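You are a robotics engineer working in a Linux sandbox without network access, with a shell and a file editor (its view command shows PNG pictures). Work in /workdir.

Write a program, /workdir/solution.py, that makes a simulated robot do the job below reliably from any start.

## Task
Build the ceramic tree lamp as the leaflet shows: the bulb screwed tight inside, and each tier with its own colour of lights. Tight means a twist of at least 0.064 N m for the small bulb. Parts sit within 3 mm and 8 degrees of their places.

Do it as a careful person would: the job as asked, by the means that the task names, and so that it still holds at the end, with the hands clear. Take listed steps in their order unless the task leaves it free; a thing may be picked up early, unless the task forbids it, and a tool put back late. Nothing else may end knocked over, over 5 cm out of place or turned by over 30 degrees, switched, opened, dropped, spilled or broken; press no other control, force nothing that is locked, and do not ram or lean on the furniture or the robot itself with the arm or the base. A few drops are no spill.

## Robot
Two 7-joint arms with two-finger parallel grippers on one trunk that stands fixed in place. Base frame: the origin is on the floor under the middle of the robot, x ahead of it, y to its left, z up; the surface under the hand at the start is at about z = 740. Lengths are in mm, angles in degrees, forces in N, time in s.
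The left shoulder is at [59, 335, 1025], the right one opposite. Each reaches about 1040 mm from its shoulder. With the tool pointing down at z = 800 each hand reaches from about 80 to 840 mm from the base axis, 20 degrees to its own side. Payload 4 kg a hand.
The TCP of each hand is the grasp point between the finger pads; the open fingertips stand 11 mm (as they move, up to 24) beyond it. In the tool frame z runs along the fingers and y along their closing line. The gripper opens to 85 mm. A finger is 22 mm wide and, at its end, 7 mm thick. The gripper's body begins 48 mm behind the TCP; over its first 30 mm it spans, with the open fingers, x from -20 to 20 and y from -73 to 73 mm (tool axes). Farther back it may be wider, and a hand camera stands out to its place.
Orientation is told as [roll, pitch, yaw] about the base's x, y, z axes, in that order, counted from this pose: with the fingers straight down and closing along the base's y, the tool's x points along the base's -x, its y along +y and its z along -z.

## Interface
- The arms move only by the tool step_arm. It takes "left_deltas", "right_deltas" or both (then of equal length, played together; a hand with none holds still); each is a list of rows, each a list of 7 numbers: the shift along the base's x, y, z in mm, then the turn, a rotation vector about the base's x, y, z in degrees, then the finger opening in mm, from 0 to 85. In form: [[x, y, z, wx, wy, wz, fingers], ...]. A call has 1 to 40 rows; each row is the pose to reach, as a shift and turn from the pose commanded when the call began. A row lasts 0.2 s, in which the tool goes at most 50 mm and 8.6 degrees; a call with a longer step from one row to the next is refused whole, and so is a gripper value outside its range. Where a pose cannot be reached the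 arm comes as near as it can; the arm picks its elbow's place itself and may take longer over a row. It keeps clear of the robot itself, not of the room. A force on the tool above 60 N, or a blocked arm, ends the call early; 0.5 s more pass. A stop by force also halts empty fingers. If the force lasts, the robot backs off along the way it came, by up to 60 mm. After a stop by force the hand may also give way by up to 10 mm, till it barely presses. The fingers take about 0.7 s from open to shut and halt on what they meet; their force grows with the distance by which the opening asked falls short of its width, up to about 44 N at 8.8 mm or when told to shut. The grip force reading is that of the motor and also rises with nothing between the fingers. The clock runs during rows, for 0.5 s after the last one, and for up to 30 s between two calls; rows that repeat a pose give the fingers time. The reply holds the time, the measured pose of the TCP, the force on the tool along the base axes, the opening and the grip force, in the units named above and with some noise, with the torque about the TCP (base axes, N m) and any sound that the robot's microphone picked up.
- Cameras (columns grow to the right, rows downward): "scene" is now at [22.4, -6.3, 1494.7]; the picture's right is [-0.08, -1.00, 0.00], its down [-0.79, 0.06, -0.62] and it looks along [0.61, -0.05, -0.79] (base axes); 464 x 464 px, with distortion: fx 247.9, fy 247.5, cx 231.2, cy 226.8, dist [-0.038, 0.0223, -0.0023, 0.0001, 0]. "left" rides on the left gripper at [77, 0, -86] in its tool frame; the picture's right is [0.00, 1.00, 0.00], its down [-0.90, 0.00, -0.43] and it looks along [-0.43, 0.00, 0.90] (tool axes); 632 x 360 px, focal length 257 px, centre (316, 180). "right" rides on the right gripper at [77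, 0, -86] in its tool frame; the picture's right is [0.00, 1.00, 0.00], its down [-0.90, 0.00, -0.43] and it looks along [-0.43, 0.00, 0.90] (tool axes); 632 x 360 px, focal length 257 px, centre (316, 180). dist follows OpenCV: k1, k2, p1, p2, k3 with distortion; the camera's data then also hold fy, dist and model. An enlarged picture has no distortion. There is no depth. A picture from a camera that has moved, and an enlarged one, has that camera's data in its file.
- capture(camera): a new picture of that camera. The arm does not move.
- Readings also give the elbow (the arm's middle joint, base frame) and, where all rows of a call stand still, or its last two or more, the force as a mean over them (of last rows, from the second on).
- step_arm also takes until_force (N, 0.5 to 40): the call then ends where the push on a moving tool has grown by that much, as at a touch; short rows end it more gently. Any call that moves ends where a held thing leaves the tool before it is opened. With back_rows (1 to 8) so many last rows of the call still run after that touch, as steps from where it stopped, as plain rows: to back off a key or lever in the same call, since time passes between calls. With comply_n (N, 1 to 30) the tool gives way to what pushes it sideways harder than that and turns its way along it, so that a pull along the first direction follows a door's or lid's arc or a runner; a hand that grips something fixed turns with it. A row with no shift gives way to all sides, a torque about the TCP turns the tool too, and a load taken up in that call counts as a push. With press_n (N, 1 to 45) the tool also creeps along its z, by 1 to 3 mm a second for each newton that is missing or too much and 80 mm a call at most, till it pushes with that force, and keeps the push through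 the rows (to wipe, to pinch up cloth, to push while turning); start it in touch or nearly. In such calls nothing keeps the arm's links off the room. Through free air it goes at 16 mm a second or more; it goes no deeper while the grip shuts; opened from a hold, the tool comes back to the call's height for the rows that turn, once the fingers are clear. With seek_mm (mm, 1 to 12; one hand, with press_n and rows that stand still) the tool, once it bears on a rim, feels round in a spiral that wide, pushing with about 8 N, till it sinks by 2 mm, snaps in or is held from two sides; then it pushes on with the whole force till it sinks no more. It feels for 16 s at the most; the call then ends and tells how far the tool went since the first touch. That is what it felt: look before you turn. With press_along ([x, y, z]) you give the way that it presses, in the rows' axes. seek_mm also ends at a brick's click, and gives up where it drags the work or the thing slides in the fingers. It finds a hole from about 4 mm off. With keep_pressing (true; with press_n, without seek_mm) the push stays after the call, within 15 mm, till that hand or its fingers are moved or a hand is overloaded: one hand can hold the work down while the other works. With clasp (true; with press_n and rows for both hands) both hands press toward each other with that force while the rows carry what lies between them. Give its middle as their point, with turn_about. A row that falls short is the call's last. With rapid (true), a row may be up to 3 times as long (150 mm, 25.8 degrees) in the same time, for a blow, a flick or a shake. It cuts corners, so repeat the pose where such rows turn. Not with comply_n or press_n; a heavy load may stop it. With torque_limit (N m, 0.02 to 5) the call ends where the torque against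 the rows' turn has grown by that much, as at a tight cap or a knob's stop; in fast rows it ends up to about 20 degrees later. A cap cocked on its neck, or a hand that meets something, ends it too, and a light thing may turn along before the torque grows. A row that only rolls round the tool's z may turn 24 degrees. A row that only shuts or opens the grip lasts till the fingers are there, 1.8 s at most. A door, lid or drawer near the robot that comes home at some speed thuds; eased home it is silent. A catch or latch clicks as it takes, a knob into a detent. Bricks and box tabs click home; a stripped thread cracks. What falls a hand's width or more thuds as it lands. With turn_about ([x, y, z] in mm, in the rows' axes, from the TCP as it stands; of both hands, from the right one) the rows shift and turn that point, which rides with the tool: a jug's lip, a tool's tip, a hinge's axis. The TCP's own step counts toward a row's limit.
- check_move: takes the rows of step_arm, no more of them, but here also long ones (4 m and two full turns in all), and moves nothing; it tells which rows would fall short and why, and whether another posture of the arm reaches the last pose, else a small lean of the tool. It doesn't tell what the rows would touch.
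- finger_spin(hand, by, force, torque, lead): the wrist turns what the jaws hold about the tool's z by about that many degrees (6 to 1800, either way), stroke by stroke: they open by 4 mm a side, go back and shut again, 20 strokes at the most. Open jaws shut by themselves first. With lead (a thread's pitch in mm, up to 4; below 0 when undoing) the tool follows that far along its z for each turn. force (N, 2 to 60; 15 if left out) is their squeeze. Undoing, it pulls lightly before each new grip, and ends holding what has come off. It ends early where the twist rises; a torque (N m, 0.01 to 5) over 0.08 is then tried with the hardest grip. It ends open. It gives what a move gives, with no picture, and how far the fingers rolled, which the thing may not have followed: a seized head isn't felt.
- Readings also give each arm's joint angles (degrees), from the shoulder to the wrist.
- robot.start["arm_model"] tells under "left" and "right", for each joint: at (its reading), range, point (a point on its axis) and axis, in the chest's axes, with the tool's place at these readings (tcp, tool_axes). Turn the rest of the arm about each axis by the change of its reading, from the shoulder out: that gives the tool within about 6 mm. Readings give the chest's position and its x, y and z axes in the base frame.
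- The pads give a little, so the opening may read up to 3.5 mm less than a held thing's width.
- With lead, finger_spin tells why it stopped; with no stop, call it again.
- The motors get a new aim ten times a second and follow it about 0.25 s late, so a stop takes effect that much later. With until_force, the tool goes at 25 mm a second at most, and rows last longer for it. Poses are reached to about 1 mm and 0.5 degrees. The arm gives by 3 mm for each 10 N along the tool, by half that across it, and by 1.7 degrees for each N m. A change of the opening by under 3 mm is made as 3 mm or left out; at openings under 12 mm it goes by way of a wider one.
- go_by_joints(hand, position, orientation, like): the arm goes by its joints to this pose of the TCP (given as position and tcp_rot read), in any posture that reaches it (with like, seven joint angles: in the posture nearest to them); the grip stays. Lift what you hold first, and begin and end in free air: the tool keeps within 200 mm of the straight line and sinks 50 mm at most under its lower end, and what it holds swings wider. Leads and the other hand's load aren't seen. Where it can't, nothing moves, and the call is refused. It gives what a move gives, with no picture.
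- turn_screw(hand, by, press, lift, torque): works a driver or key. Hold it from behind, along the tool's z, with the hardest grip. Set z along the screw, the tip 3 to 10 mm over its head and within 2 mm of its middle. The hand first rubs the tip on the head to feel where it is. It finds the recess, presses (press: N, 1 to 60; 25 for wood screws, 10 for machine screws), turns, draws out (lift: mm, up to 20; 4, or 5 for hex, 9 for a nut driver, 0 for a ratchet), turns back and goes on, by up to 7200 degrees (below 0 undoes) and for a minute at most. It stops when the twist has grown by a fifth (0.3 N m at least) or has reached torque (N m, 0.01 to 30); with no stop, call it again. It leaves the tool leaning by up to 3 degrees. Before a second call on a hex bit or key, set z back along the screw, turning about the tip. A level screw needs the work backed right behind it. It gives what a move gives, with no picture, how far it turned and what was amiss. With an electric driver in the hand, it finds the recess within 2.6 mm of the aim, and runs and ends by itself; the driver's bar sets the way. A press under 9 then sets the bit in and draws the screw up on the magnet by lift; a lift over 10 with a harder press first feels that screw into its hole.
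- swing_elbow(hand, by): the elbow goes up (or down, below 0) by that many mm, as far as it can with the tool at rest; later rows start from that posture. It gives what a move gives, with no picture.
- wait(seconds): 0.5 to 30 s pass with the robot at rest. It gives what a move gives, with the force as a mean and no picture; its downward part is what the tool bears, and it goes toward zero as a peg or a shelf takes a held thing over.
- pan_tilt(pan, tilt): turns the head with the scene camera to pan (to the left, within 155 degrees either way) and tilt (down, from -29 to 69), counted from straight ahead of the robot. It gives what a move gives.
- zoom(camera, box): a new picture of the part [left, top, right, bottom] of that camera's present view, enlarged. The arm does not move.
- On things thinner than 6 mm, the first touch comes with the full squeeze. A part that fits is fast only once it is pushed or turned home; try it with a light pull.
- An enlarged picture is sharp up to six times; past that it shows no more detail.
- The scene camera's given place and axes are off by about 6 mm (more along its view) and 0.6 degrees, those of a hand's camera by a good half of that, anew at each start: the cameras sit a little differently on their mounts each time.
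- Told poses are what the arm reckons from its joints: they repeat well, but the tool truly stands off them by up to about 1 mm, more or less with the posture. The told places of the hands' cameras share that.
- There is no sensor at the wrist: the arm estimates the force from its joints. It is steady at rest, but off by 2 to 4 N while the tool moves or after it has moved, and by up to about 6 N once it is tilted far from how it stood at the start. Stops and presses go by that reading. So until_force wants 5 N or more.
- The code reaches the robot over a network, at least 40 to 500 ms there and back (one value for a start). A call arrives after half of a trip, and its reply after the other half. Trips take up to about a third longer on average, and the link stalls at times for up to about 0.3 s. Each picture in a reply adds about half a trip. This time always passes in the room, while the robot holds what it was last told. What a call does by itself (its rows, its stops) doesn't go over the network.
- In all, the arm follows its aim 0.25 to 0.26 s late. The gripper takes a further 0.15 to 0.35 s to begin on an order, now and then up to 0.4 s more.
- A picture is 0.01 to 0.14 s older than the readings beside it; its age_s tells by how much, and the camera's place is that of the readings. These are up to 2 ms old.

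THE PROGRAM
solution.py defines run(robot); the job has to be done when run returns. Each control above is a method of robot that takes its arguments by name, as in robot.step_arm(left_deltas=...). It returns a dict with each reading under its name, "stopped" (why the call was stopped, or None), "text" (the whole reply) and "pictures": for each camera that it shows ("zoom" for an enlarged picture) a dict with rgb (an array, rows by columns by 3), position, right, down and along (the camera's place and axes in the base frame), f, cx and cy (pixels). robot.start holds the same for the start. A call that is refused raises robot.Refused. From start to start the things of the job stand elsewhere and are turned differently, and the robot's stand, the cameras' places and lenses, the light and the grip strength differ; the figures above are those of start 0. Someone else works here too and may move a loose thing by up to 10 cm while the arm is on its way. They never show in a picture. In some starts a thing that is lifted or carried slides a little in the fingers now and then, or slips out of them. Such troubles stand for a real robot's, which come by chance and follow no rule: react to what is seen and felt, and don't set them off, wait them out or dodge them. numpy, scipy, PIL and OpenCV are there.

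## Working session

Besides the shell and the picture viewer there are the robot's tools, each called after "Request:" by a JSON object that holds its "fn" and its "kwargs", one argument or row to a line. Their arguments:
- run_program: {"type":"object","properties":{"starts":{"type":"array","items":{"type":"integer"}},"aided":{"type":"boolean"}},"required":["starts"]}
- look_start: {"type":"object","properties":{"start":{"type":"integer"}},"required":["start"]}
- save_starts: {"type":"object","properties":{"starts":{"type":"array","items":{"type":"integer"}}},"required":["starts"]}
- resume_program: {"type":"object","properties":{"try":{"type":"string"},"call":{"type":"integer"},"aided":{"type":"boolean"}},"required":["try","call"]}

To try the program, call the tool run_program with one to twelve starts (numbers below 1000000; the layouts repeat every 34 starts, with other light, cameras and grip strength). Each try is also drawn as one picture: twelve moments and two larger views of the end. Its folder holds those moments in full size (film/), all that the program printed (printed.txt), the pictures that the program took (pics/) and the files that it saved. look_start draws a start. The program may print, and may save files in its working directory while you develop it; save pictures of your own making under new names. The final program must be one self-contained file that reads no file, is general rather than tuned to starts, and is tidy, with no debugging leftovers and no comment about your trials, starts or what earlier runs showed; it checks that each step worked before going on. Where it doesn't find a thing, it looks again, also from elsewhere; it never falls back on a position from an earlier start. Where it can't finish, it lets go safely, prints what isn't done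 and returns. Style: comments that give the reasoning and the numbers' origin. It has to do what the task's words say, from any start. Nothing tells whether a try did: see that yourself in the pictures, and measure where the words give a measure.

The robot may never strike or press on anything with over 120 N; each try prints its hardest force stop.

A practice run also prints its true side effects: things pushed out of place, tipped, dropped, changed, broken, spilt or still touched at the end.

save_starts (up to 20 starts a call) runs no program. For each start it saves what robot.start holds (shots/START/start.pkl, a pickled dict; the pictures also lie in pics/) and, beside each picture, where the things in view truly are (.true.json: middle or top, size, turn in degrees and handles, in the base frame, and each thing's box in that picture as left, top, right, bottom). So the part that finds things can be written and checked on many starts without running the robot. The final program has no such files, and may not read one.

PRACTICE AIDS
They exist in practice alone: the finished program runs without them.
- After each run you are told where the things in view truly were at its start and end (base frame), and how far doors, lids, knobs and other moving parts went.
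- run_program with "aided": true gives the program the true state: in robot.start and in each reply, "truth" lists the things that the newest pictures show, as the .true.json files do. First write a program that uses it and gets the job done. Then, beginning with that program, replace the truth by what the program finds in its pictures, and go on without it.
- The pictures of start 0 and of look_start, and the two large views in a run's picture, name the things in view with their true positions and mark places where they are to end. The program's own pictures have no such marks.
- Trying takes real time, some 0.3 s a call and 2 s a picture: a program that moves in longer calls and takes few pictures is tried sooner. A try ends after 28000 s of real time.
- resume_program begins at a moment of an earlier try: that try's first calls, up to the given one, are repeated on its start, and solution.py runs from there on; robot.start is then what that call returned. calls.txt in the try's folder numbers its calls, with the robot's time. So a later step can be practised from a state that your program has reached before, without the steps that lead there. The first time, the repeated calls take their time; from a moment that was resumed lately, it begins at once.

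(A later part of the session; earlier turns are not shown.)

```bash
cd /workdir; cat dev/src/a_head.py dev/src/c_arm.py
```

```text
"""Builds the ceramic tree lamp.  Lengths are in mm, angles in degrees, forces in N."""
import collections
import contextlib
import functools
import itertools
import math

import cv2
import numpy as np
from scipy.optimize import least_squares
from scipy.spatial import ConvexHull, KDTree
from scipy.spatial.distance import cdist
from scipy.spatial.transform import Rotation

TABLE = 740.0                       # height of the table top, from the task
UP = np.array([0.0, 0.0, 1.0])


class Trouble(Exception):
    """A step did not work out."""


class NoWay(Trouble):
    """No free way was found; nothing has moved."""


class Stuck(Trouble):
    """A part does not go home."""


# ---------------------------------------------------------------- geometry

def about(axis, angle):
    """The matrix of a turn about one of the axes 'x', 'y', 'z'."""
    c, s = math.cos(math.radians(angle)), math.sin(math.radians(angle))
    return np.array({'x': [[1, 0, 0], [0, c, -s], [0, s, c]],
                     'y': [[c, 0, s], [0, 1, 0], [-s, 0, c]],
                     'z': [[c, -s, 0], [s, c, 0], [0, 0, 1]]}[axis])


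def turned(vector):
    return Rotation.from_rotvec(vector, degrees=True).as_matrix()


def wrap(angle, period=360.0):
    return (angle + period / 2) % period - period / 2


def bearing(v):
    return math.degrees(math.atan2(v[1], v[0]))


def heading(angle):
    return about('z', angle)[:, 0]


def norm(v):
    return float(np.linalg.norm(v))


def unit(v):
    return v / max(norm(v), 1e-9)


def angle_between(a, b):
    return math.degrees(math.acos(min(1.0, max(-1.0, float(unit(a) @ unit(b))))))


def circle(radius, z=0.0, count=24, x=0.0, y=0.0):
    a = np.linspace(0, 2 * np.pi, count, endpoint=False)
    return np.c_[x + radius * np.cos(a), y + radius * np.sin(a), np.full(count, float(z))]


class Frame:
    """A place p and axes R (as columns); frame(points) maps points out of the frame."""

    def __init__(self, p=(0, 0, 0), R=None):
        self.p = np.array(p, float)
        self.R = np.eye(3) if R is None else np.array(R, float)

    def __call__(self, points):
        return np.asarray(points, float) @ self.R.T + self.p

    def __mul__(self, other):
        return Frame(self(other.p), self.R @ other.R)

    def inverse(self):
        return Frame(-self.R.T @ self.p, self.R.T)

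    def shifted(self, by):
        return Frame(self.p + by, self.R)

    @property
    def yaw(self):
        return bearing(self.R[:, 0])

    @property
    def tilt(self):
        return angle_between(self.R[:, 2], UP)


def standing(p, yaw=0.0):
    return Frame(p, about('z', yaw))


def tool_pose(p, turn, lean=0.0, roll=0.0):
    """A hand with its camera on the side `turn`.  The fingers point away from straight
    down by `lean` towards that side, and their closing line is off the level by `roll`."""
    return Frame(p, about('z', turn) @ about('x', roll) @ about('y', -lean) @ np.diag([1.0, -1.0, -1.0]))


def attitude(pose):
    """A hand's turn, lean and roll."""
    (_, y0, _), (_, y1, _), (x2, y2, z2) = pose.R
    return np.degrees([math.atan2(-y0, y1) + math.pi, math.atan2(x2, -z2), -math.asin(np.clip(y2, -1, 1))])


# ---------------------------------------------------------------- the arms

UPPER_ARM, FOREARM, HAND_LENGTH = 420.8, 314.4, 309.3       # from robot.start["arm_model"]
# The hand camera in the tool frame, as the task gives it (columns: right, down, along).
CAMERA = Frame([77, 0, -86], np.array([[0, 1, 0], [-0.9028, 0, -0.43], [-0.43, 0, 0.9028]]).T)
PICTURE = (632, 360)
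STANDOFF = 45.0                     # the hand looks at a part from this far back along its fingers


def fingertips(opening):
    """How far the fingertips stand beyond the TCP: 11 when open, 24 when shut (57 mm links)."""
    return math.sqrt(57.2 ** 2 - (opening / 2 - 5.4) ** 2) - 32.5


@functools.cache
def hand_boxes(opening):
    """The hand as boxes in the tool frame, (low corner, high corner) each: from the task's figures and
    from pictures by the other hand.  The first six are the fingers' ends; the pads have round corners."""
    w, tip = opening / 2, fingertips(opening)
    finger = [(-11, 11, w, w + 7.5, tip - 37.5, tip - 2.5), (-8, 8, w, w + 7.5, tip - 6, tip),
              (-7.5, 7.5, w, w + 14, tip - 45, tip - 6), (-20, 20, w, w + 36, -48, tip - 39)]
    boxes = [box for x0, x1, y0, y1, z0, z1 in finger for box in ((x0, x1, y0, y1, z0, z1), (x0, x1, -y1, -y0, z0, z1))]
    boxes += [(-20, 20, -min(73, w + 42), min(73, w + 42), -100, -48),      # body
              (-46, 46, -46, 46, -355, -85),                                # wrist
              (65, 97, -15, 15, -116, -76), (30, 70, -15, 15, -130, -95),   # camera and its bracket
              (35, 85, -47, 47, -200, -126), (-52, -30, -25, 25, -127, -83)]
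    return np.array(boxes, float).reshape(-1, 3, 2).transpose(0, 2, 1)


def box_corners(boxes):
    return np.array([block(*box.T.ravel()) for box in boxes])


class Link:
    """The robot, with its newest readings."""

    def __init__(self, robot):
        self.robot = robot
        self.readings = dict(robot.start)

    def call(self, control, **arguments):
        try:
            reply = getattr(self.robot, control)(**arguments)
        except self.robot.Refused as refusal:
            raise Trouble(f'{control} was refused: {refusal}') from refusal
        self.readings.update(reply)
        return reply


class Arm:
    def __init__(self, link, side):
        self.link, self.side = link, side
        self.sign = 1 if side == 'left' else -1
        self.shoulder = np.array([59.0, 335.0 * self.sign, 1025.0])
        self.sag = np.zeros(3)              # told place less true place; see calibrate()
        self.aim = self.pose                # rows count from the commanded pose
        self.grip = 85.0
        self.focal = link.robot.start['pictures'][side]['f']
        self.fix = Frame()                  # true camera in the told one; see calibrate()
        self.white = None                   # the camera's colour cast, known once it is calibrated
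        self.load = None                    # the thing in the fingers, with its pose in the tool frame

    def read(self, name):
        return np.array(self.link.readings[f'{self.side}_{name}'], float)

    @property
    def pose(self):
        turn = Rotation.from_euler('xyz', self.read('tcp_rot'), degrees=True).as_matrix()
        return Frame(self.read('position') - self.sag, turn @ np.diag([-1.0, 1.0, -1.0]))

    @property
    def opening(self):
        return float(self.read('grip_width'))

    @property
    def held(self):
        return Thing(self.load.kind, self.pose * self.load.pose)

    def outward(self, p):
        return bearing(np.asarray(p)[:2] - self.shoulder[:2])

    def elbow_for(self, wrist):
        """The elbow's highest place for this place of the wrist."""
        far, way = norm(wrist - self.shoulder), unit(wrist - self.shoulder)
        along = (UPPER_ARM ** 2 - FOREARM ** 2 + far ** 2) / (2 * far)
        height = math.sqrt(max(UPPER_ARM ** 2 - along ** 2, 1.0))
        return self.shoulder + along * way + height * unit(UP - way[2] * way)

    def slack(self, pose):
        """How far the pose is, elbow up, from the nearest limit of the arm, in degrees or
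        their like; below 0 it is not to be used.  The bounds keep 10 to 20 degrees off the
        joints' ends, and off the straight wrist and the plumb upper arm, where two joints would spin."""
        wrist = pose.p - HAND_LENGTH * pose.R[:, 2]
        far = norm(wrist - self.shoulder)
        stretch = min(728 - far, (far - 275) / 2, (norm((wrist - self.shoulder)[:2]) - 150) / 2)
        if stretch < 0:
            return stretch
        elbow, out = self.elbow_for(wrist), self.outward(wrist)
        forearm, elbow_axis = unit(wrist - elbow), heading(out + 90)
        wrist_axis = unit(np.cross(forearm, pose.R[:, 2]))
        bend = angle_between(forearm, pose.R[:, 2])
        return min(stretch, 107 - bend, bend - 12, (105 - angle_between(elbow_axis, wrist_axis)) / 2,
                   155 - angle_between(wrist_axis, -pose.R[:, 1]), 2 * (82 - angle_between(elbow - self.shoulder, heading(out))))

    def between(self, a, b, fineness=1):
        """Poses from a to b, a row (or a part of one) apart.  The camera never swings through the side that
        faces the shoulder, where the last joint has its ends."""
        ends = []
        for pose in (a, b):
            turn, lean, roll = attitude(pose)
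            out = self.outward(pose.p - HAND_LENGTH * pose.R[:, 2])
            ends.append(np.r_[pose.p, out + wrap(turn - out), lean, roll])
        step = ends[1] - ends[0]
        count = max(1, math.ceil(fineness * max(norm(step[:3]) / 36, norm(step[3:]) / 7)))
        rows = [ends[0] + step * i / count for i in range(1, count)]
        return [tool_pose(r[:3], *r[3:]) for r in rows] + [b]

    def rows(self, poses):
        return [[*map(float, pose.p - self.aim.p),
                 *map(float, Rotation.from_matrix(pose.R @ self.aim.R.T).as_rotvec(degrees=True)),
                 float(self.grip)] for pose in poses]

    def step(self, poses, **options):
        """One call of step_arm.  Returns why it was stopped, or None."""
        reply = self.link.call('step_arm', **{self.side + '_deltas': self.rows(poses)}, **options)
        pose = self.pose
        on_aim = norm(pose.p - poses[-1].p) < 2.5 or 'out of reach' not in reply['text']
        self.aim = poses[-1] if on_aim and not reply['stopped'] and 'press_n' not in options else pose
        return reply['stopped'] or (None if on_aim else 'out of reach')

    def follow(self, poses):
        """Runs through the poses in free air, in calls that turn by less than 140 degrees."""
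        for first in range(0, len(poses), 18):
            stopped = self.step(poses[first:first + 18])
            if stopped:
                raise Trouble(f'the {self.side} arm stopped: {stopped}')

    def go(self, pose):
        self.follow(self.between(self.aim, pose))

    def line(self, pose, row):
        """Poses on the straight way to a near pose, `row` mm apart."""
        turn = Rotation.from_matrix(pose.R @ self.aim.R.T).as_rotvec(degrees=True)
        count = min(40, max(1, math.ceil(max(norm(pose.p - self.aim.p) / row, norm(turn) / 5))))
        return [Frame(self.aim.p + (pose.p - self.aim.p) * i / count, turned(turn * i / count) @ self.aim.R)
                for i in range(1, count + 1)]

    def fingers(self, opening):
        self.grip = opening
        self.step([self.aim])

    def check_grip(self):
        if self.load and self.opening < 3.5:        # the thinnest place on any part is 5
            lost, self.load = self.load, None
            raise Trouble(f'the {lost} has slipped out')

    def back_off(self):
        self.follow(self.line(self.aim.shifted(-STANDOFF * self.aim.R[:, 2]), 8))

    def rest(self, seconds=0.5):
        self.link.call('wait', seconds=seconds)

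    def raise_elbow(self):
        """The arm lets its elbow drift; a low one would sweep the table."""
        pose = self.pose
        sunk = self.elbow_for(pose.p - HAND_LENGTH * pose.R[:, 2])[2] - self.read('elbow')[2]
        if sunk > 60:
            self.link.call('swing_elbow', hand=self.side, by=float(sunk - 15))

    def straighten(self):
        """In free air: undoes a drift of the first and third joint against each other, which would end at their stops."""
        angles = self.read('joint angles')
        if angles[1] < 0 or abs(angles[2]) > 45:
            with contextlib.suppress(Trouble):
                self.link.call('go_by_joints', hand=self.side, position=self.read('position').tolist(),
                               orientation=self.read('tcp_rot').tolist(),
                               like=[-self.sign * self.outward(self.aim.p), 20, 0, 100, 0, 80, 0])
                self.aim = self.pose
            say('straighten', self.side, angles, self.read('joint angles'))  #D

    def is_tangled(self):
        """Whether a joint is near its end.  A straight elbow only means a long reach."""
        low, high = np.array(self.link.robot.start['arm_model'][self.side]['range']).T
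        angles = self.read('joint angles')
        return bool(np.delete(np.minimum(angles - low, high - angles), 3).min() < 5)

    def unwind(self, level):
        """Rises to that level and turns the last joint to the middle of its range."""
        self.step(self.line(self.aim.shifted(UP * max(0, level - self.aim.p[2])), 30))
        turn = -self.sign * self.read('joint angles')[6]
        self.follow([self.aim * Frame(R=about('z', part)) for part in np.linspace(0, turn, 25)[1:]])

    def camera(self, pose=None):
        return (pose or self.pose) * CAMERA * self.fix

    def pose_to_see(self, target, distance, turn, lean):
        """The pose that has the target 15 degrees above the picture's middle, clear of the fingers."""
        R = tool_pose((0, 0, 0), turn, lean).R
        return Frame(target - R @ CAMERA(distance * unit(np.array([0, -0.27, 1.0]))), R)

    def look(self, points=None):
        """A picture, enlarged to these points as far as it stays sharp; without points, the whole view."""
        box = [0, 0, *PICTURE]
        if points is not None:
            seen = self.camera().inverse()(points)
            uv = self.focal * seen[:, :2] / np.maximum(seen[:, 2:], 1) + np.array(PICTURE) / 2
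            low, high = np.clip(uv.min(0), 0, PICTURE), np.clip(uv.max(0), 0, PICTURE)
            half = np.array(PICTURE) / 2 * min(1.0, max(1 / 6, *((high - low) / PICTURE)))
            middle = np.clip((low + high) / 2, half, PICTURE - half)
            box = [int(round(v)) for v in (*(middle - half), *(middle + half))]
        picture = self.link.call('zoom', camera=self.side, box=box)['pictures']['zoom']
        view = View(dict(picture, position=picture['position'] - self.sag), self.fix, 1.0 if self.white is None else self.white)
        fingers = box_corners(hand_boxes(round(self.opening))[:8])
        view.paint(view.hidden, self.pose(fingers), 1, wider=0.012 * view.f)
        return view
```

```bash
cd /workdir; cat dev/src/d_parts.py dev/src/f_room.py dev/src/h_plan.py
```

```text
# ---------------------------------------------------------------- the parts
# All sizes were measured on the parts, in pictures of the hand cameras.  A part's frame has its
# origin at the middle of its foot and z along its axis.

def lathe(*profile, x=0.0, y=0.0):
    """A round, convex piece from (height, radius) pairs."""
    return np.vstack([circle(radius, z, 20, x, y) for z, radius in profile])


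def block(x0, x1, y0, y1, z0, z1):
    return np.array(list(itertools.product((x0, x1), (y0, y1), (z0, z1))), float)


def skin_of(pieces, spacing):
    """Points on the faces of convex pieces, about `spacing` apart."""
    points = []
    for piece in pieces:
        for corners in piece[ConvexHull(piece).simplices]:
            count = math.ceil(cdist(corners, corners).max() / spacing * 1.5)
            shares = np.array([(i, j, count - i - j) for i in range(count + 1) for j in range(count + 1 - i)])
            points.append(shares @ corners / count)
    points = np.vstack([*pieces, *points])
    return points[np.unique(np.round(points / spacing), axis=0, return_index=True)[1]]


class Shape:
    """A part's colour and convex pieces.  It is held where it is `width` wide, at the height `grip`
    on its axis, with the fingertips one of `depths` beyond that point, from any of so many `sides`.
    `fallen` is how it is turned when it lies on its side; `holes` of that `bore` show from above."""

    fallen = holes = None

    def __init__(self, colour, pieces, **measures):
        self.colour, self.pieces = colour, pieces
        corners = np.vstack(pieces)
        self.height, self.radius = corners[:, 2].max(), np.hypot(*corners[:, :2].T).max()
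        self.skin = skin_of(pieces, 3.5 if self.radius < 50 else 5)
        self.__dict__.update(measures)


def tier(skirt, waist, shoulder, collar, sockets, socket_yaw):
    """A tier from its outline's (height, radius) pairs.  The next part rests on the shoulder, round
    the square collar, which is 12 high.  The sockets' tops are at the (height, radius) given."""
    half, (rim, out) = collar / 2, sockets
    sockets = np.array([out * heading(socket_yaw + 90 * i) + rim * UP for i in range(4)])
    pieces = [lathe((0, skirt), (5, skirt), waist), lathe(waist, shoulder),
              block(-half, half, -half, half, shoulder[0], shoulder[0] + 12)]
    pieces += [lathe((5, 7.5), (rim, 7.5), x=x, y=y) for x, y, _ in sockets]
    return Shape('green', pieces, shoulder=shoulder[0], sockets=sockets, holes=sockets - CHAMFER * UP, bore=HOLE,
                 width=collar, grip=shoulder[0] + 9, depths=(7, 5, 3), sides=4)


def star_point(angle):
    """One of the star's five points, with its bevel; the star's middle is 34 above its foot."""
    flat = np.array([r * heading(angle + a)[:2] for r, a in ((0, 0), (10.5, -36), (20.7, 0), (10.5, 36))])
    return np.array([(x, y * side, 34 + z) for size, y in ((1, 4.6), (0.91, 5.8)) for z, x in size * flat for side in (-1, 1)])


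STEM = 11.0                         # length of the stems of the lights and of the star
HOLE = Bore(2.8)                    # the holes for them in the tiers,
TRAY_HOLE = Bore(3.0)               # in the tray,
CAP_HOLE = Bore(4.0, cap=8.2)       # and in the tip's white cap
SOCKET = Bore(10.0)                 # the bulb's socket
CHAMFER = 1.2                       # in a tier, such a hole's dark part begins this far below the rim
LIGHTS = ('red', 'yellow', 'blue')
TIERS = ('large', 'medium', 'small')
SHAPES = {
    'base': Shape('white', [lathe((0, 61), (20, 60.5), (34, 46)), block(-23, 23, -23, 23, 34, 46)], shoulder=34.0),
    'large': tier(76, (20, 52), (48, 34), 40, (20, 70), 0),
    'medium': tier(61, (20, 40), (46, 27), 31, (20.3, 52), 45),
    'small': tier(43, (19, 25), (44, 18), 20, (21.3, 36), 0),
    'tip': Shape('green', [lathe((0, 26.5), (3, 26.5), (31, 9.3)), lathe((31, 9), (42, 8.2))],
                 holes=np.array([42 * UP]), bore=CAP_HOLE, width=18.0, grip=37, depths=(6, 4), sides=8),
    'star': Shape('yellow', [lathe((0, 2.3), (1, 2.5), (STEM, 2.5)), lathe((STEM, 5.7), (24, 5.7))]
                  + [star_point(72 * i) for i in range(5)], width=12.0, grip=34, depths=(8, 4), sides=2,
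                  fallen=about('x', 90)),
    'bulb': Shape('white', [lathe((0, 3.3), (3, 6.3), (16.7, 6.3)),
                            lathe((16.7, 6.8), (24, 10.9), (45.5, 10.9), (56.4, 6.2), (59, 0.5))],
                  width=21.6, grip=35, depths=(8, 6, 4, 2), sides=24, fallen=about('y', -90)),
    **{colour: Shape(colour, [lathe((0, 2.3), (1, 2.5), (STEM, 2.5)),
                              lathe((10.5, 6.2), (20, 6.6), (24, 5.8), (29, 4.3), (33, 2.6), (37, 0.6))],
                     width=12.4, grip=19, depths=(5.5, 3.5, 2), sides=24, fallen=about('y', -90))
       for colour in LIGHTS},
    # The wooden tray has its origin in its top face, amid the twelve holes, and x towards the star.
    'tray': Shape(None, [block(-185, 185, -44, 44, -18, 0)]),
}
TRAY_TOP = TABLE + 18
TRAY_HOLES = np.array([(43.0 * (i - 2.5), y, 0) for i in range(6) for y in (-21.5, 21.5)])
TRAY_BULB_HOLE = np.array([-158.0, 0, 0])
TRAY_STAR_HOLE = np.array([162.0, 0, 0])
STOCK = {kind: 4 if kind in LIGHTS else 1 for kind in SHAPES if kind != 'tray'}


class Thing:
    def __init__(self, kind, pose):
        self.kind, self.shape, self.pose = kind, SHAPES[kind], pose

    def __str__(self):
        return self.kind + (' light' if self.kind in LIGHTS else ' tier' if self.kind in TIERS else '')

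    @property
    def middle(self):
        return self.pose(UP * self.shape.height / 2)

    @property
    def pieces(self):
        return [self.pose(piece) for piece in self.shape.pieces]

    @property
    def skin(self):
        return self.pose(self.shape.skin)

    @property
    def surroundings(self):
        """Points that frame the thing with some room to spare."""
        return np.vstack([self.skin + offset for offset in 8 * np.vstack([np.eye(3), -np.eye(3)])])

# ---------------------------------------------------------------- keeping clear

SPARE = np.array([0] * 6 + [6] * 8)       # kept round each of the hand's boxes; only the fingers' ends are known exactly


def lowest(pose, opening, load=None):
    """The height of the lowest point of the hand with its load."""
    hand = ((hand_boxes(round(opening)) * pose.R[2]).min(1).sum(1) + pose.p[2] - SPARE).min()
    return min(hand, (pose * load.pose)(np.vstack(load.shape.pieces))[:, 2].min()) if load else hand


def clearance(pose, opening, points, enough, load=None):
    """The least gap between the hand, with its load, and the points or the table; `enough` at the most."""
    boxes = hand_boxes(round(opening))
    gaps = [enough, lowest(pose, opening, load) - TABLE]
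    x, y, z = local = pose.R.T @ points.T - (pose.p @ pose.R)[:, None]
    for group in (slice(0, 6), slice(6, 9), slice(9, None)):            # small groups have few points near them
        low, high = boxes[group, 0].min(0) - enough - 6, boxes[group, 1].max(0) + enough + 6
        near = local[:, (z > low[2]) & (z < high[2]) & (x > low[0]) & (x < high[0]) & (abs(y) < high[1])].T[:, None]
        if len(near):
            outside = np.maximum(np.maximum(boxes[group, 0] - near, near - boxes[group, 1]), 0)
            gaps.append((np.sqrt((outside ** 2).sum(2).min(0)) - SPARE[group]).min())
    if load:
        held = pose * load.pose
        x, y, z = held.R.T @ points.T - (held.p @ held.R)[:, None]
        beside, beyond = np.sqrt(x * x + y * y) - load.shape.radius, np.maximum(-z, z - load.shape.height)
        gaps.append(math.sqrt((np.maximum(beside, 0) ** 2 + np.maximum(beyond, 0) ** 2).min()))
    return min(gaps)


def forearm_gap(arm, pose, points):
    """The gap between the forearm, 55 in radius with its joints, and the points."""
    wrist = pose.p - HAND_LENGTH * pose.R[:, 2]
    forearm = arm.elbow_for(wrist) - wrist
    near = points[points[:, 2] > min(wrist[2], wrist[2] + forearm[2]) - 80] - wrist
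    along = np.clip(near @ forearm / (forearm @ forearm), 0, 1)
    return np.linalg.norm(near - along[:, None] * forearm, axis=1).min(initial=200) - 55


def is_free(arm, pose, points, gap, slack=0.0):
    """Whether the arm reaches the pose and keeps this gap there, with its fingers and load as they are."""
    return (arm.slack(pose) >= slack and clearance(pose, arm.grip, points, gap, arm.load) >= gap
            and forearm_gap(arm, pose, points) >= 10)


def detour(arm, firsts, lasts, level, free):
    """The stops of a winding way from one of the first poses to one of the last, or None.  From both ends, a tree
    of branches grows towards random poses above that level, and towards the other tree, till the two meet."""
    def grow(tree, target):
        branch = min(tree, key=lambda branch: norm(branch[-1].p - target.p) + 100 * norm(branch[-1].R - target.R))
        tree.append(branch + list(itertools.takewhile(free, arm.between(branch[-1], target, 3)))[-1:])
        return tree[-1][-1]

    trees, random = [[[pose] for pose in poses] for poses in (firsts, lasts)], np.random.default_rng(0)
    for tree, other in (trees, trees[::-1]) * 300 if firsts and lasts else ():
        near = tree[random.integers(len(tree))][-1]
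        place = np.maximum(random.normal(near.p, 70), (-math.inf, -math.inf, level))
        end = grow(tree, tool_pose(place, *random.normal(attitude(near), (40, 12, 0))))
        if grow(other, end) is end:
            stops, needed = trees[0][-1] + trees[1][-1][-2::-1], [0]
            while (i := needed[-1]) < len(stops) - 1:
                needed.append(next(j for j in range(len(stops) - 1, i, -1)
                                   if j == i + 1 or all(map(free, arm.between(stops[i], stops[j], 3)))))
            return [stops[i] for i in needed]
    return None


def route(arm, goal, points):
    """A free way to the goal: up, across and down.  It is as low and straight as can be, so that a
    thing that slips out has not far to fall; else it bends, passes things more closely, or winds."""
    start = arm.aim
    slack = min(-2, arm.slack(start), arm.slack(goal)) - 3

    def at_level(pose, z):
        return pose.shifted(UP * max(0, z - pose.p[2]))

    def is_open(a, b, gap):
        if norm((a.p - b.p)[:2]) + norm(a.R - b.R) < 1e-6:      # straight up or down, as tight as the end is
            gap = clearance(min(a, b, key=lambda pose: pose.p[2]), arm.grip, points, gap + 2, arm.load) - 2
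        return all(is_free(arm, pose, points, gap, slack) for pose in arm.between(a, b, 3))

    def legs(stops):
        return [(a, b) for a, b in itertools.pairwise([start, *stops, goal]) if norm(a.p - b.p) + norm(a.R - b.R) > 1e-6]

    def winding(gap):
        free = functools.partial(is_free, arm, points=points, gap=gap, slack=slack)
        above = [[pose for pose in (at_level(end, max(safe, end.p[2]) + rise) for rise in range(0, 120, 8))
                  if free(pose) and is_open(end, pose, gap)] for end in (start, goal)]
        return detour(arm, *above, safe, free)

    # A loose part, 60 high at the most, may have been moved into the way unseen.
    safe = max(pose.p[2] + TABLE + 66 - lowest(pose, arm.grip, arm.load) for pose in (start, goal))
    level = max(min(start.p[2], goal.p[2]), safe)
    direct = arm.between(start, goal)
    turn, lean, _ = attitude(direct[(len(direct) - 1) // 2])
    middle = (start.p + goal.p) / 2
    bends = [(0, None)] + [(0.6 * abs(far), tool_pose(middle - far * heading(arm.outward(middle)), turn, np.clip(lean, -10, 25)))
                           for far in (70, -70, 150, -150, 240)]
    ways = [(rise + cost + 30 * (12 - gap), level + rise, bend, gap)
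            for rise in range(0, 360, 16) for cost, bend in bends for gap in (12, 7)]
    for _, z, bend, gap in sorted(ways, key=lambda way: way[0]):
        stops = [at_level(pose, z) for pose in (start, bend, goal) if pose]
        if all(is_free(arm, stop, points, gap, slack) for stop in stops) and all(is_open(*leg, gap) for leg in legs(stops)):
            break
    else:
        stops = winding(12) or winding(7)
        say('  detour', stops and [np.r_[s.p, attitude(s)] for s in stops])  #D
        if stops is None:
            raise NoWay(f'the {arm.side} arm has no free way')
    return [pose for a, b in legs(stops) for pose in (*arm.between(a, b), b)][:-1]

# ---------------------------------------------------------------- choosing grips and views

Plan = collections.namedtuple('Plan', 'cost arm thing grasp width spread')
# Where a part is to go: any of the poses, coming straight down by `rise`.  A part with a stem or a thread
# enters a dark hole, the mouth: (its height above the seated part's foot, its bore).
Seat = collections.namedtuple('Seat', 'poses rise mouth', defaults=(26.0, None))
LEANS = (0, 4, -4, 8, -8, 16, -16, 24, -24, 32, -32, 40, 48, 56)
# The fingers come down this much wider than the part, each with its cost; the last only on what has fallen already.
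SPREADS = ((16.0, 0), (8.0, 1.5), (5.0, 4))
RELEASE = 9.0                       # they let go by opening this much


def upright_at(places, yaw=0.0, sides=24):
    return [standing(place, yaw + 360 * side / sides) for place in places for side in range(sides)]


def grasps(thing, lean):
    """The hand's poses that hold the part with this lean, each with the width held and a cost for being
    shallower or less sure than the best.  Where room or reach is short, the hand can roll round a lying
    light or bulb, and take the bulb at either end of its glass, by its thread, or from end to end.
    A lying star can only be taken by its two side points."""
    pose, shape = thing.pose, thing.shape
    if pose.tilt < 20:
        ways = [(pose(shape.grip * UP), pose.yaw + 360 * side / shape.sides, 0, shape.width, 0) for side in range(shape.sides)]
    else:
        along = bearing(pose.R[:, 2])
        holds = {'star': [(40.4, 40.0, 0)],
                 'bulb': [(shape.grip, shape.width, 0), (26, shape.width, 3), (49, shape.width, 4), (5, 12.6, 4)]}
        ways = [(pose(height * UP), along + turn, roll, width, cost + abs(roll) / 6)
                for roll in ((0,) if thing.kind == 'star' else (0, -15, 15)) for turn in (0, 180)
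                for height, width, cost in holds.get(thing.kind, [(shape.grip, shape.width, 0)])]
        if thing.kind == 'bulb':
            ways += [(thing.middle + aside * heading(along + 90), along + turn, 0, shape.height, 3 + abs(aside) / 3)
                     for turn in (90, 270) for aside in (0, -5, 5)]
    for (place, turn, roll, width, cost), depth in itertools.product(ways, shape.depths):
        hand = tool_pose(place, turn, lean, roll)
        yield hand.shifted(hand.R[:, 2] * (depth - fingertips(width))), width, cost + (shape.depths[0] - depth) / 3


def strain(arm, poses, opening, points, leeway=0.0):
    """0 where the arm has ample reach and room in all these poses, more where either gets short, and
    infinite past the limits.  Those are drawn tight for plans, and have some leeway for what is found there."""
    slack = min(arm.slack(pose) for pose in poses)
    if slack < -2 - 2 * leeway:
        return math.inf
    gap = math.inf
    for pose in poses:
        gap = min(gap, clearance(pose, opening, points, 6), forearm_gap(arm, pose, points) - 15)
        if gap < 0.7 - 0.6 * leeway:
            return math.inf
    return max(0, 12 - slack) / 6 + (6 - gap) / 2 + 4 * (slack < 1) + 4 * (gap < 1.5)


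def in_sight(eye, targets, points):
    """Whether none of the points lies on the lines of sight to the targets, but for their last 12."""
    for target in np.atleast_2d(targets):
        way = unit(eye - target)
        along = points @ way - target @ way
        between = (along > 12) & (along < norm(eye - target))
        if (np.linalg.norm(points[between] - target - along[between, None] * way, axis=1) < 5).any():
            return False
    return True


def placing_cost(arm, kind, place, width, goal, rise, points, leeway=0.0):
    """The cost of setting a part down at the goal with the hand at `place`."""
    _, lean, roll = attitude(place)
    if abs(roll) > 20 or abs(lean) > 85:
        return math.inf
    poses = [place, place.shifted(UP * rise), place.shifted(-STANDOFF * place.R[:, 2])]
    cost = strain(arm, poses, width + RELEASE, points, leeway) + abs(lean) / 16
    if cost < math.inf and kind in LIGHTS:
        cost += 2 * (not in_sight(arm.camera(poses[1]).p, goal.p + STEM * UP, points))
        cost += arm.slack(poses[1].shifted(35 * UP)) < 0                # it can't come in over the tree
    return cost + 2 * (kind in ('star', *LIGHTS) and 12 < lean < 50)     # the part would hide its own stem


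def plan_move(arms, fee, thing, seat, points, limit=math.inf, known=None):
    """The cheapest way under the limit, or None, for one hand to take the part and set it into the
    seat.  fee(arm, pose) is an added cost at either end; `known` keeps the costs of placing between calls."""
    best, around = Plan(limit, *[None] * 5), np.vstack([points, thing.skin])
    known = {} if known is None else known
    for lean, arm in itertools.product(LEANS, arms):
        for grasp, width, cost in grasps(thing, lean):
            cost += fee(arm, grasp) + abs(lean) / 16 + abs(wrap(attitude(grasp)[0] - arm.outward(grasp.p))) / 300
            if cost >= best.cost:
                continue
            back = -STANDOFF * grasp.R[:, 2]
            poses = [grasp, grasp.shifted(back / 2), grasp.shifted(back), grasp.shifted(30 * UP)]
            tight, spread = math.inf, None
            for wider, risk in SPREADS[:2 + (thing.pose.tilt > 20)]:
                if risk < tight and (total := risk + strain(arm, poses, width + wider, points)) < tight:
                    tight, spread = total, wider
            cost += tight
            if cost >= best.cost or clearance(grasp, width + 5, around, 1) < 1:
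                continue
            hand = thing.pose.inverse() * grasp
            for goal in seat.poses:
                place = goal * hand
                key = (arm.side, *np.round(place.p), *np.round(place.R[:, 0], 1))
                if key not in known:
                    known[key] = fee(arm, place) + placing_cost(arm, thing.kind, place, width, goal, seat.rise, points)
                if cost + known[key] < best.cost:
                    best = Plan(cost + known[key], arm, thing, grasp, width, spread)
    return best if best.arm else None


def vantages(arm, targets, points, distance):
    """Poses from which the hand's camera sees the targets from above, the best first."""
    middle = np.mean(targets, axis=0)
    turn = attitude(arm.aim)[0]
    options = []
    for swing, lean, far, high in itertools.product(range(-150, 180, 30), (8, 22, 36), (1, 1.3, 1.7), (0.3, 0.55)):
        R = tool_pose(middle, turn + swing, lean).R
        pose = Frame(middle - R @ CAMERA(far * distance * unit(np.array([0, -high, 1.0]))), R)
        steep = angle_between(arm.camera(pose).p - middle, UP)
        options.append((abs(swing) / 90 + 4 * far + max(0, steep - 15) / 8 + norm(pose.p - arm.aim.p) / 300, pose))
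    for _, pose in sorted(options, key=lambda option: option[0]):
        if is_free(arm, pose, points, 16):
            camera = arm.camera(pose)
            seen = camera.inverse()(targets)
            if np.all(np.abs(seen[:, :2] / seen[:, 2:]) < (1.15, 0.66)) and in_sight(camera.p, targets, points):
                yield pose


def peeps(arm, targets, points):
    """Poses near the present one, and turned alike, from which the camera sees the targets past the load."""
    axes = about('z', attitude(arm.aim)[0])
    fingers = skin_of(box_corners(hand_boxes(round(arm.opening))[:8]), 4)
    screen = np.vstack([arm.load.pose(arm.load.shape.skin), fingers])
    for shift in sorted(itertools.product((0, -20, 20, -40, 40), (0, -35, 35, -55, 55), (0, 20, 40)), key=norm)[1:]:
        pose = arm.aim.shifted(axes @ shift)
        seen = arm.camera(pose).inverse()(targets)
        if (np.all(np.abs(seen[:, :2] / seen[:, 2:]) < (1.1, 0.62)) and is_free(arm, pose, points, 12, -4)
                and in_sight(arm.camera(pose).p, targets, np.vstack([points, pose(screen)]))):
            yield pose
```

```bash
cd /workdir; cat dev/src/g_bench.py dev/src/i_hands.py
```

```text
# ---------------------------------------------------------------- the bench: what is where

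HEAD_HEIGHT = 1495.0                # of the scene camera, from the task
COLOURS = ('green', 'white', *LIGHTS)


class Bench:
    """The robot at its table, and what it knows of the things there."""

    def __init__(self, robot):
        self.link = Link(robot)
        self.arms = [Arm(self.link, side) for side in ('left', 'right')]
        self.busy = None                    # the arm that is out over the table
        self.head_fix, self.head_white = Frame(), white_of(robot.start['pictures']['scene']['rgb'])
        self.centre = None                  # rough middle of the parts
        self.tray = self.leaflet = self.wood = None
        self.colours = None                 # of the lights, for each tier from the bottom up
        self.table = None                   # the sides of the area that is surely table
        self.backdrop = np.zeros((0, 3))    # points of the leaflet and of what stands behind it
        self.loose, self.tree = [], []

    def obstacles(self, *without):
        return np.vstack([self.backdrop] + [t.skin for t in (self.tray, *self.loose, *self.tree) if t not in without])

    # ---- moving

    def parking(self, arm):
        """Beside the table and out of the head's sight."""
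        way = bearing(self.centre) + 50 * arm.sign
        return tool_pose(arm.shoulder + 310 * heading(way) - 15 * UP, way, -20)

    def park(self):
        arm, self.busy = self.busy, None
        if arm:
            try:
                arm.follow(route(arm, self.parking(arm), self.obstacles()))
            except Trouble:
                self.busy = arm
                raise
            arm.straighten()

    def travel(self, arm, goal):
        """Only one arm is over the table at a time, so they never meet."""
        if self.busy is not arm:
            self.park()
            self.busy = arm
        arm.follow(route(arm, goal, self.obstacles()))
        arm.raise_elbow()

    # ---- the head's view

    def overview(self):
        """One large picture of the table, put together from nine enlarged ones, 330 wide each."""
        self.park()
        whole = View(self.link.call('capture', camera='scene')['pictures']['scene'])
        middle, side = whole.project(self.centre + 50 * UP), int(330 * whole.scale(self.centre))
        tiles = []
        for offset in itertools.product((0, -1, 1), repeat=2):
            corner = np.round(middle + (np.array(offset) - 0.5) * side).astype(int)
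            box = [int(v) for v in (*(corner - 2), *(corner + side + 2))]
            tiles.append(self.link.call('zoom', camera='scene', box=box)['pictures']['zoom'])
        first, width = tiles[0], len(tiles[0]['rgb'])
        margin = int(0.9 * width)
        blank = np.zeros((width + 2 * margin, width + 2 * margin, 3), np.uint8)
        large = View(dict(first, rgb=blank, cx=first['cx'] + margin, cy=first['cy'] + margin),
                     self.head_fix, self.head_white)
        for tile in map(View, tiles[::-1]):
            ratio = large.f / tile.f
            cv2.warpAffine(tile.rgb, np.c_[ratio * np.eye(2), large.middle - ratio * tile.middle],
                           tuple(large.size), large.rgb, borderMode=cv2.BORDER_TRANSPARENT)
        return large

    def head_look(self, points):
        """A picture by the head, enlarged to these points."""
        self.park()
        uv = View(self.link.call('capture', camera='scene')['pictures']['scene'], self.head_fix).project(points)
        box = [int(v) for v in (*(uv.min(0) - 8), *(uv.max(0) + 8))]
        return View(self.link.call('zoom', camera='scene', box=box)['pictures']['zoom'], self.head_fix, self.head_white)

    def clear_the_view(self):
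        """Finds the table by the green parts, and takes the arms out of the way."""
        picture = self.link.robot.start['pictures']['scene']
        for pan in (0, -50, 50, None):
            view = View(picture, white=self.head_white)
            r, g, b = view.channels
            green = view.at_height(np.argwhere((g > 1.45 * r) & (g > 1.15 * b) & (g > 25))[:, ::-1], TABLE + 25)
            green = green[np.hypot(*green[:, :2].T) < 1000]     # what is farther is out of reach
            if len(green) > 30:
                break
            if pan is None:
                raise Trouble('no green parts are in sight')
            self.link.call('pan_tilt', pan=pan, tilt=45)
            picture = self.link.call('capture', camera='scene')['pictures']['scene']
        self.centre = green.mean(0)
        for arm in self.arms:
            arm.unwind(TABLE + 340)
            arm.go(self.parking(arm))
            arm.straighten()

    def take_stock(self, aside):
        """Finds all things, with the head turned to the table or by `aside` past it, and calibrates the cameras."""
        self.link.call('pan_tilt', pan=bearing(self.centre) + aside,
                       tilt=math.degrees(math.atan2(HEAD_HEIGHT - TABLE - 60, norm(self.centre[:2]))))
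        self.head_fix = Frame()
        view = self.overview()
        self.take_in(view)
        self.calibrate(min(self.arms, key=lambda arm: abs(norm(arm.shoulder - self.tray.pose.p) - 500)))
        self.calibrate_head(view)
        self.take_in(view)
        feet = np.vstack([self.leaflet[:2], *self.tray.pieces, *(thing.pose.p for thing in self.loose)])
        self.table = ConvexHull(feet[:, :2]).equations

    def take_in(self, view):
        """Takes all things from the head's picture."""
        tray, sheet = find_tray(view, self.centre), find_leaflet(view)
        if tray is None or sheet is None:
            raise Trouble('the tray or the leaflet is not in sight')
        self.tray = Thing('tray', tray)
        self.wood = view.tint(plane_grid(tray, 36, 3)) / view.white      # a colour card for the hands' cameras
        self.colours = read_colours(view, sheet)
        rear = standing(sheet[:2].mean(0), bearing(sheet[1] - sheet[0]))
        self.leaflet = np.vstack([sheet, sheet[:2] + 300 * rear.R[:, 1]])    # it stands like a tent
        # Jars stand behind the leaflet's line, partly hidden: that whole end of the table is kept clear of.
        self.backdrop = np.vstack([skin_of([np.vstack([sheet, sheet + 10 * rear.R[:, 1]])], 12),
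                                   rear(skin_of([block(-380, 380, 50, 200, 0, 130)], 20))])
        self.loose = []
        self.survey(view)

    def calibrate_head(self, view):
        """The head's camera may be 20 off at the table; the tray, as the hand measured it, sets it right."""
        rough = find_tray(view, self.centre)
        holes = [(find_hole(view, standing(rough(hole)), TRAY_HOLE, 5), self.tray.pose(hole)) for hole in TRAY_HOLES]
        seen, true = np.array([pair for pair in holes if pair[0] is not None]).transpose(1, 0, 2)
        uv = view.project(seen)

        def misses(x):
            view.camera = view.told * Frame(x[:3], turned(x[3:]))
            return np.r_[(view.project(true) - uv).ravel() / 0.4, x / (5, 5, 8, 0.6, 0.6, 0.6)]

        x = least_squares(misses, np.zeros(6)).x
        self.head_fix = Frame(x[:3], turned(x[3:]))
        view.camera = view.told * self.head_fix

    def mask_for(self, view, colour, thing=None):
        """The colour's mask, unknown where the leaflet, other known parts of that
        colour, or parts in front of the thing may be what the picture shows."""
        mask = view.mask(colour)
        if colour == 'green':           # glints and the white sockets belong to the green parts
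            closed = cv2.morphologyEx(np.uint8(mask == 1), cv2.MORPH_CLOSE, np.ones((5, 5), np.uint8))
            mask[(filled(closed) > 0) & (mask == 0)] = 1
        view.paint(mask, [self.leaflet], UNKNOWN, wider=0.01 * view.f)
        for other in (*self.loose, *self.tree):
            if other is thing or (other.middle - view.camera.p) @ view.camera.R[:, 2] < 40:
                continue
            alike = other.shape.colour == colour or (colour == 'white' and other.shape.colour == 'green')
            if alike or (thing and norm(other.middle - view.camera.p) < norm(thing.middle - view.camera.p)):
                cover = np.zeros_like(mask)
                view.paint(cover, other.pieces, 1, wider=3 * alike * view.scale(other.middle))
                mask[(cover > 0) & (alike | (mask == 0))] = UNKNOWN
        return mask

    def is_gone(self, view, thing):
        """Whether the picture plainly shows that the thing is not where it was."""
        outline = np.zeros_like(view.hidden)
        view.paint(outline, thing.pieces, 1)
        if not outline.any() or view.shows(thing.skin).mean() < 0.6:
            return False
        seen = self.mask_for(view, thing.shape.colour, thing)[outline > 0]
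        return np.mean(seen == 0) > 0.7

    def strangers(self, view, colour, kinds):
        """The parts that explain those patches of a colour which no known part does, the best fits first."""
        mask, found = self.mask_for(view, colour), []
        for blob in blobs(np.uint8(mask == 1), 20):
            middle = view.at_height(blob.mean(0), TABLE + 20)
            area = len(blob) / view.scale(middle) ** 2
            x, y, _ = self.tray.pose.inverse()(middle)
            if {'green': 700, 'white': 350}.get(colour, 70) < area < 25000 and abs(x) < 450 and -200 < y < 380:
                fitting = [kind for kind in kinds if SHAPES[kind].colour == colour
                           and 0.3 < area / (SHAPES[kind].radius * SHAPES[kind].height) < 7]
                alone = np.where(mask == UNKNOWN, mask, 0)
                alone[blob[:, 1], blob[:, 0]] = 1
                thing, overlap = identify(view, alone, blob.mean(0), fitting, self.tray.pose)
                if overlap > 0.55 and view.shows(thing.skin).mean() > 0.7:
                    found.append((overlap, thing))
        return [thing for _, thing in sorted(found, key=lambda fit: -fit[0])]

    def discover(self, view):
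        """Adds the missing parts that a picture shows."""
        for colour in COLOURS:
            for thing in self.strangers(view, colour, [kind for kind in STOCK if self.missing(kind)]):
                if self.missing(thing.kind):
                    if thing.shape.holes is not None or thing.kind in ('base', 'bulb'):
                        thing.pose = fit_exactly(view, thing, 15) or thing.pose
                    self.loose.append(thing)

    def survey(self, view):
        """Lists the loose parts anew.  Those that don't show stay as they were, unless their place is plainly empty."""
        known, self.loose = self.loose, [thing for thing in self.loose if thing.pose.p[2] > TRAY_TOP + 10]
        self.discover(view)
        for thing in known:
            found = any(other.kind == thing.kind and norm(other.middle - thing.middle) < 20 for other in self.loose)
            if self.missing(thing.kind) and not found and not self.is_gone(view, thing):
                self.loose.append(thing)
        rec('over', None, view, self, self.loose + self.tree, len(self.loose))  #D

    def missing(self, kind):
        """How many parts of this kind are not accounted for."""
        loads = [arm.load for arm in self.arms if arm.load]
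        return STOCK[kind] - sum(thing.kind == kind for thing in (*self.loose, *self.tree, *loads))

    # ---- the hands' cameras

    def calibration_poses(self, arm):
        """Seven poses from which the hand sees the tray, as unlike as can be.  The first shows the most of it."""
        def holes_seen(pose):
            seen = arm.camera(pose).inverse()(holes)
            return np.all(np.abs(seen[:, :2] / seen[:, 2:] + (0, 0.2)) < (1.05, 0.38), axis=1).sum()

        holes, points, out = self.tray.pose(TRAY_HOLES), self.obstacles(), arm.outward(self.tray.pose.p)
        poses = [arm.pose_to_see(self.tray.pose((x, 0, 0)), distance, out + turn, lean) for distance in (200, 150, 250)
                 for lean in (15, 0, 35, -20) for turn in range(-120, 121, 30) for x in (0, -60, 60)]
        poses = [pose for pose in poses if holes_seen(pose) >= 7 and is_free(arm, pose, points, 25, slack=5)]
        chosen = sorted(poses, key=holes_seen, reverse=True)[:1]
        while 0 < len(chosen) < 7:
            chosen.append(max(poses, key=lambda pose: min(
                norm(pose.R - other.R) + norm(pose.R[:, 2] - other.R[:, 2]) + norm(pose.p - other.p) / 200 for other in chosen)))
        return chosen[:1] + sorted(chosen[1:], key=lambda pose: wrap(attitude(pose)[0] - out))

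    def calibrate(self, arm):
        """Finds where the hand's camera truly sits and how the arm sags, by looking at the tray's holes from several sides."""
        rough, white, sightings = self.tray.pose, None, []
        for pose in self.calibration_poses(arm):
            try:
                self.travel(arm, pose)
            except NoWay:
                continue
            arm.rest()
            view = arm.look(rough(TRAY_HOLES * 1.2))
            seen, holes = find_pattern(view, rough, 170, TRAY_HOLE, TRAY_HOLES,
                                       lambda trial: 1 - norm(trial.p - rough.p) / 20 - norm(trial.R - rough.R) * 5)
            if len(holes) >= 4 and norm(seen.p - rough.p) < 40:
                sightings += [(view, number, view.project(hole)) for number, hole in holes.items()]
                if white is None:
                    rough, white = seen, view.tint(plane_grid(seen, 36, 3)) / self.wood
        if len({view for view, _, _ in sightings}) < 3:
            raise Trouble(f'the {arm.side} camera could not be calibrated')

        def misses(x):
            fix, tray = Frame(x[:3], turned(x[3:6])), standing(rough.p + x[6:9], rough.yaw + x[9])
            for view, _, _ in sightings:
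                view.camera = view.told * fix
            off = [(view.project(tray(TRAY_HOLES[k])) - uv) / view.scale(tray.p) for view, k, uv in sightings]
            return np.r_[np.ravel(off) / 0.5, x[:6] / (3, 3, 5, 0.4, 0.4, 0.4), (tray.p[2] - TRAY_TOP) / 0.7]

        x = least_squares(misses, np.zeros(10), loss='soft_l1').x
        sag = (rough.p[2] + x[8] - TRAY_TOP) * UP       # where the tray seems high, the arm is lower than it reckons
        self.tray.pose = standing(rough.p + x[6:9] - sag, rough.yaw + x[9])
        arm.fix, arm.white = Frame(x[:3], turned(x[3:6])), white
        arm.sag, arm.aim = arm.sag + sag, arm.aim.shifted(-sag)
        print('calibration', arm.side, x.round(2), (self.tray.pose.p + sag).round(2), len(sightings), np.std(misses(x)[:-7]) * 0.5)  #D


# ---------------------------------------------------------------- taking parts

class Taker(Bench):
    def __init__(self, robot):
        super().__init__(robot)
        self.failures = []                  # (arm, pose) where taking or placing has failed in the present step

    def fee(self, arm, pose):
        """Changing arms and calibrating a camera take time; what failed is likely to fail again."""
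        alike = sum(arm is other and norm(pose.p - failed.p) < 15 and norm(pose.R - failed.R) < 0.7
                    for other, failed in self.failures)
        return 0.35 * (arm is not self.busy) + 0.75 * (arm.white is None) + 2 * alike

    def nearest_arm(self, place):
        return max(self.arms, key=lambda arm: arm.slack(tool_pose(place, arm.outward(place))) + 15 * (arm is self.busy))

    def look_at(self, arm, targets, frame=None, distance=170.0, skip=0):
        """Goes where the targets are in view and takes a picture that shows the points `frame`."""
        if arm.white is None:
            self.calibrate(arm)
        for pose in itertools.islice(vantages(arm, targets, self.obstacles(), distance), 3 * skip, 3 * skip + 4):
            try:
                self.travel(arm, pose)
            except NoWay:
                continue
            arm.rest()
            return arm.look(targets if frame is None else frame)
        raise NoWay(f'the {arm.side} hand finds no place to look from')

    def refit(self, view, thing):
        """Corrects a loose part's pose by a picture.  Tells whether the part was seen well enough."""
        fitted, overlap = fit_on_level(view, self.mask_for(view, thing.shape.colour, thing), thing)
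        seen = overlap > 0.55 and view.shows(fitted.middle)
        exact = fit_exactly(view, fitted if seen else thing, 10)
        self.last_refit = (overlap, exact is not None)  #D
        pose = exact or (fitted.pose if seen and thing.kind != 'bulb' else None)
        thing.pose = pose or thing.pose
        return pose is not None

    def measure(self, arm, thing):
        """Looks at the part's neighbours, then closely at the part.  Any of them may have been moved."""
        arm.rest()
        view = arm.look()
        for other in self.loose:
            if other.kind in LIGHTS and norm(other.middle - thing.middle) < 120:
                self.refit(view, other)
        rec('wide', arm, view, self, self.loose)  #D
        if not self.failures[:-1] and any(norm(other.middle - thing.middle) < 70 + other.shape.radius
                                          for colour in ('green', *LIGHTS) for other in self.strangers(view, colour, STOCK)):
            raise Trouble(f'something has been moved near the {thing}')
        view = arm.look(thing.surroundings)
        before = thing.pose  #D
        if not self.refit(view, thing):
            rec('unseen', arm, view, self, [thing], self.last_refit)  #D
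            self.loose.remove(thing)
            raise Trouble(f'the {thing} is not where it was')
        rec('close', arm, view, self, [thing], self.last_refit, thing.pose.p - before.p, wrap(thing.pose.yaw - before.yaw))  #D

    def at_hand(self, kind):
        """The loose parts of a kind.  If none is known, a hand looks from above
        where the head can't see: first behind the lamp, then all round."""
        middle = self.tree[0].pose.p if self.tree else self.centre
        for far, way in itertools.product((140, 280), (0, 60, -60, 120, -120, 180)):
            spot = middle + far * heading(bearing(middle) + way)
            on_table = np.all(self.table[:, :2] @ spot[:2] + self.table[:, 2] < 40)
            if on_table and all(thing.kind != kind for thing in self.loose):
                with contextlib.suppress(NoWay):
                    view = self.look_at(self.nearest_arm(spot + 100 * UP), [spot], spot + circle(160), distance=250)
                    self.discover(view)
                    rec('search', self.busy, view, self, self.loose, len(self.loose))  #D
        things = [thing for thing in self.loose if thing.kind == kind]
        if not things:
            raise Trouble(f'no {Thing(kind, None)} is in sight')
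        return things

    def take(self, plan):
        """Goes to the part, measures it, takes it and lifts it."""
        arm, thing = plan.arm, plan.thing
        hand = thing.pose.inverse() * plan.grasp
        say('take', thing, arm.side, plan.cost, np.array(attitude(plan.grasp)), plan.grasp.p, plan.width, plan.spread)  #D
        if arm.white is None:
            self.calibrate(arm)
        self.failures.append((arm, plan.grasp))
        arm.grip = min(85.0, plan.width + plan.spread)
        self.travel(arm, plan.grasp.shifted(-STANDOFF * plan.grasp.R[:, 2]))
        self.measure(arm, thing)
        grasp = thing.pose * hand
        back = -grasp.R[:, 2]
        if norm(grasp.p - plan.grasp.p) > 12 or norm(grasp.R - plan.grasp.R) > 0.3 or strain(
                arm, [grasp, grasp.shifted(20 * back)], arm.grip, self.obstacles(thing), leeway=1) == math.inf:
            raise NoWay(f'the grip on the {thing} has to be chosen anew')
        arm.follow(arm.line(grasp.shifted(0.8 * STANDOFF * back), 10))
        if arm.step(arm.line(grasp.shifted(8 * back), 5) + [grasp.shifted(k * back) for k in (5, 2.5, 0)], until_force=10):
            say(txt(self))  #D
            arm.back_off()
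            raise Trouble(f'the fingers met something on their way to the {thing}')
        arm.fingers(0.0)
        if abs(arm.opening - plan.width) > 4:
            say(txt(self))  #D
            arm.fingers(min(85.0, plan.width + plan.spread))
            arm.back_off()
            raise Trouble(f'the fingers did not close on the {thing}')
        self.failures.pop()
        self.loose.remove(thing)
        if thing.kind == 'star' and thing.pose.tilt < 20:       # the pads turn its faces to lie on them
            thing.pose = standing(thing.pose.p, arm.pose.yaw)
        arm.load = Thing(thing.kind, arm.pose.inverse() * thing.pose)
        self.check_load(arm, carried=False)
        arm.follow(arm.line(arm.aim.shifted(30 * UP), 8))

    def check_load(self, arm, carried, also=()):
        """Measures how the part sits in the fingers, in a picture that also shows the points given.
        One picture can't tell a shift ahead from a slide downward: a part that still stands on
        the table can only be off ahead, and one that has been carried may have slid."""
        arm.rest()
        arm.check_grip()
        held, axes = arm.held, about('z', attitude(arm.pose)[0])
        view = arm.look(np.vstack([held.surroundings, *also]))
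        if held.shape.holes is not None:
            spread = (0.3, 0.3, 1.5, 0.3, 2, 0.5) if carried else (1.5, 2, 0.1, 0.3, 0.5, 2)
            pose, fit = fit_by_holes(view, held, axes, np.array(spread))
        else:
            shifts = [(0, 0), (-1.2, 1.2), (-12, 1.5)] if carried else [(-2.4, 2.4), (-2.1, 2.1), (0, 0)]
            pose, fit = fit_by_edges(view, held, axes, shifts + [(0, 0), (-12 * carried, 12 * carried), (0, 0)])
        rec('hover' if carried else 'gripped', arm, view, self, [Thing(held.kind, pose)], fit, axes.T @ (pose.p - held.pose.p), axes.T @ Rotation.from_matrix(pose.R @ held.pose.R.T).as_rotvec(degrees=True), arm.opening)  #D
        if fit > 0.45:
            arm.load.pose = arm.pose.inverse() * pose
        return view
```

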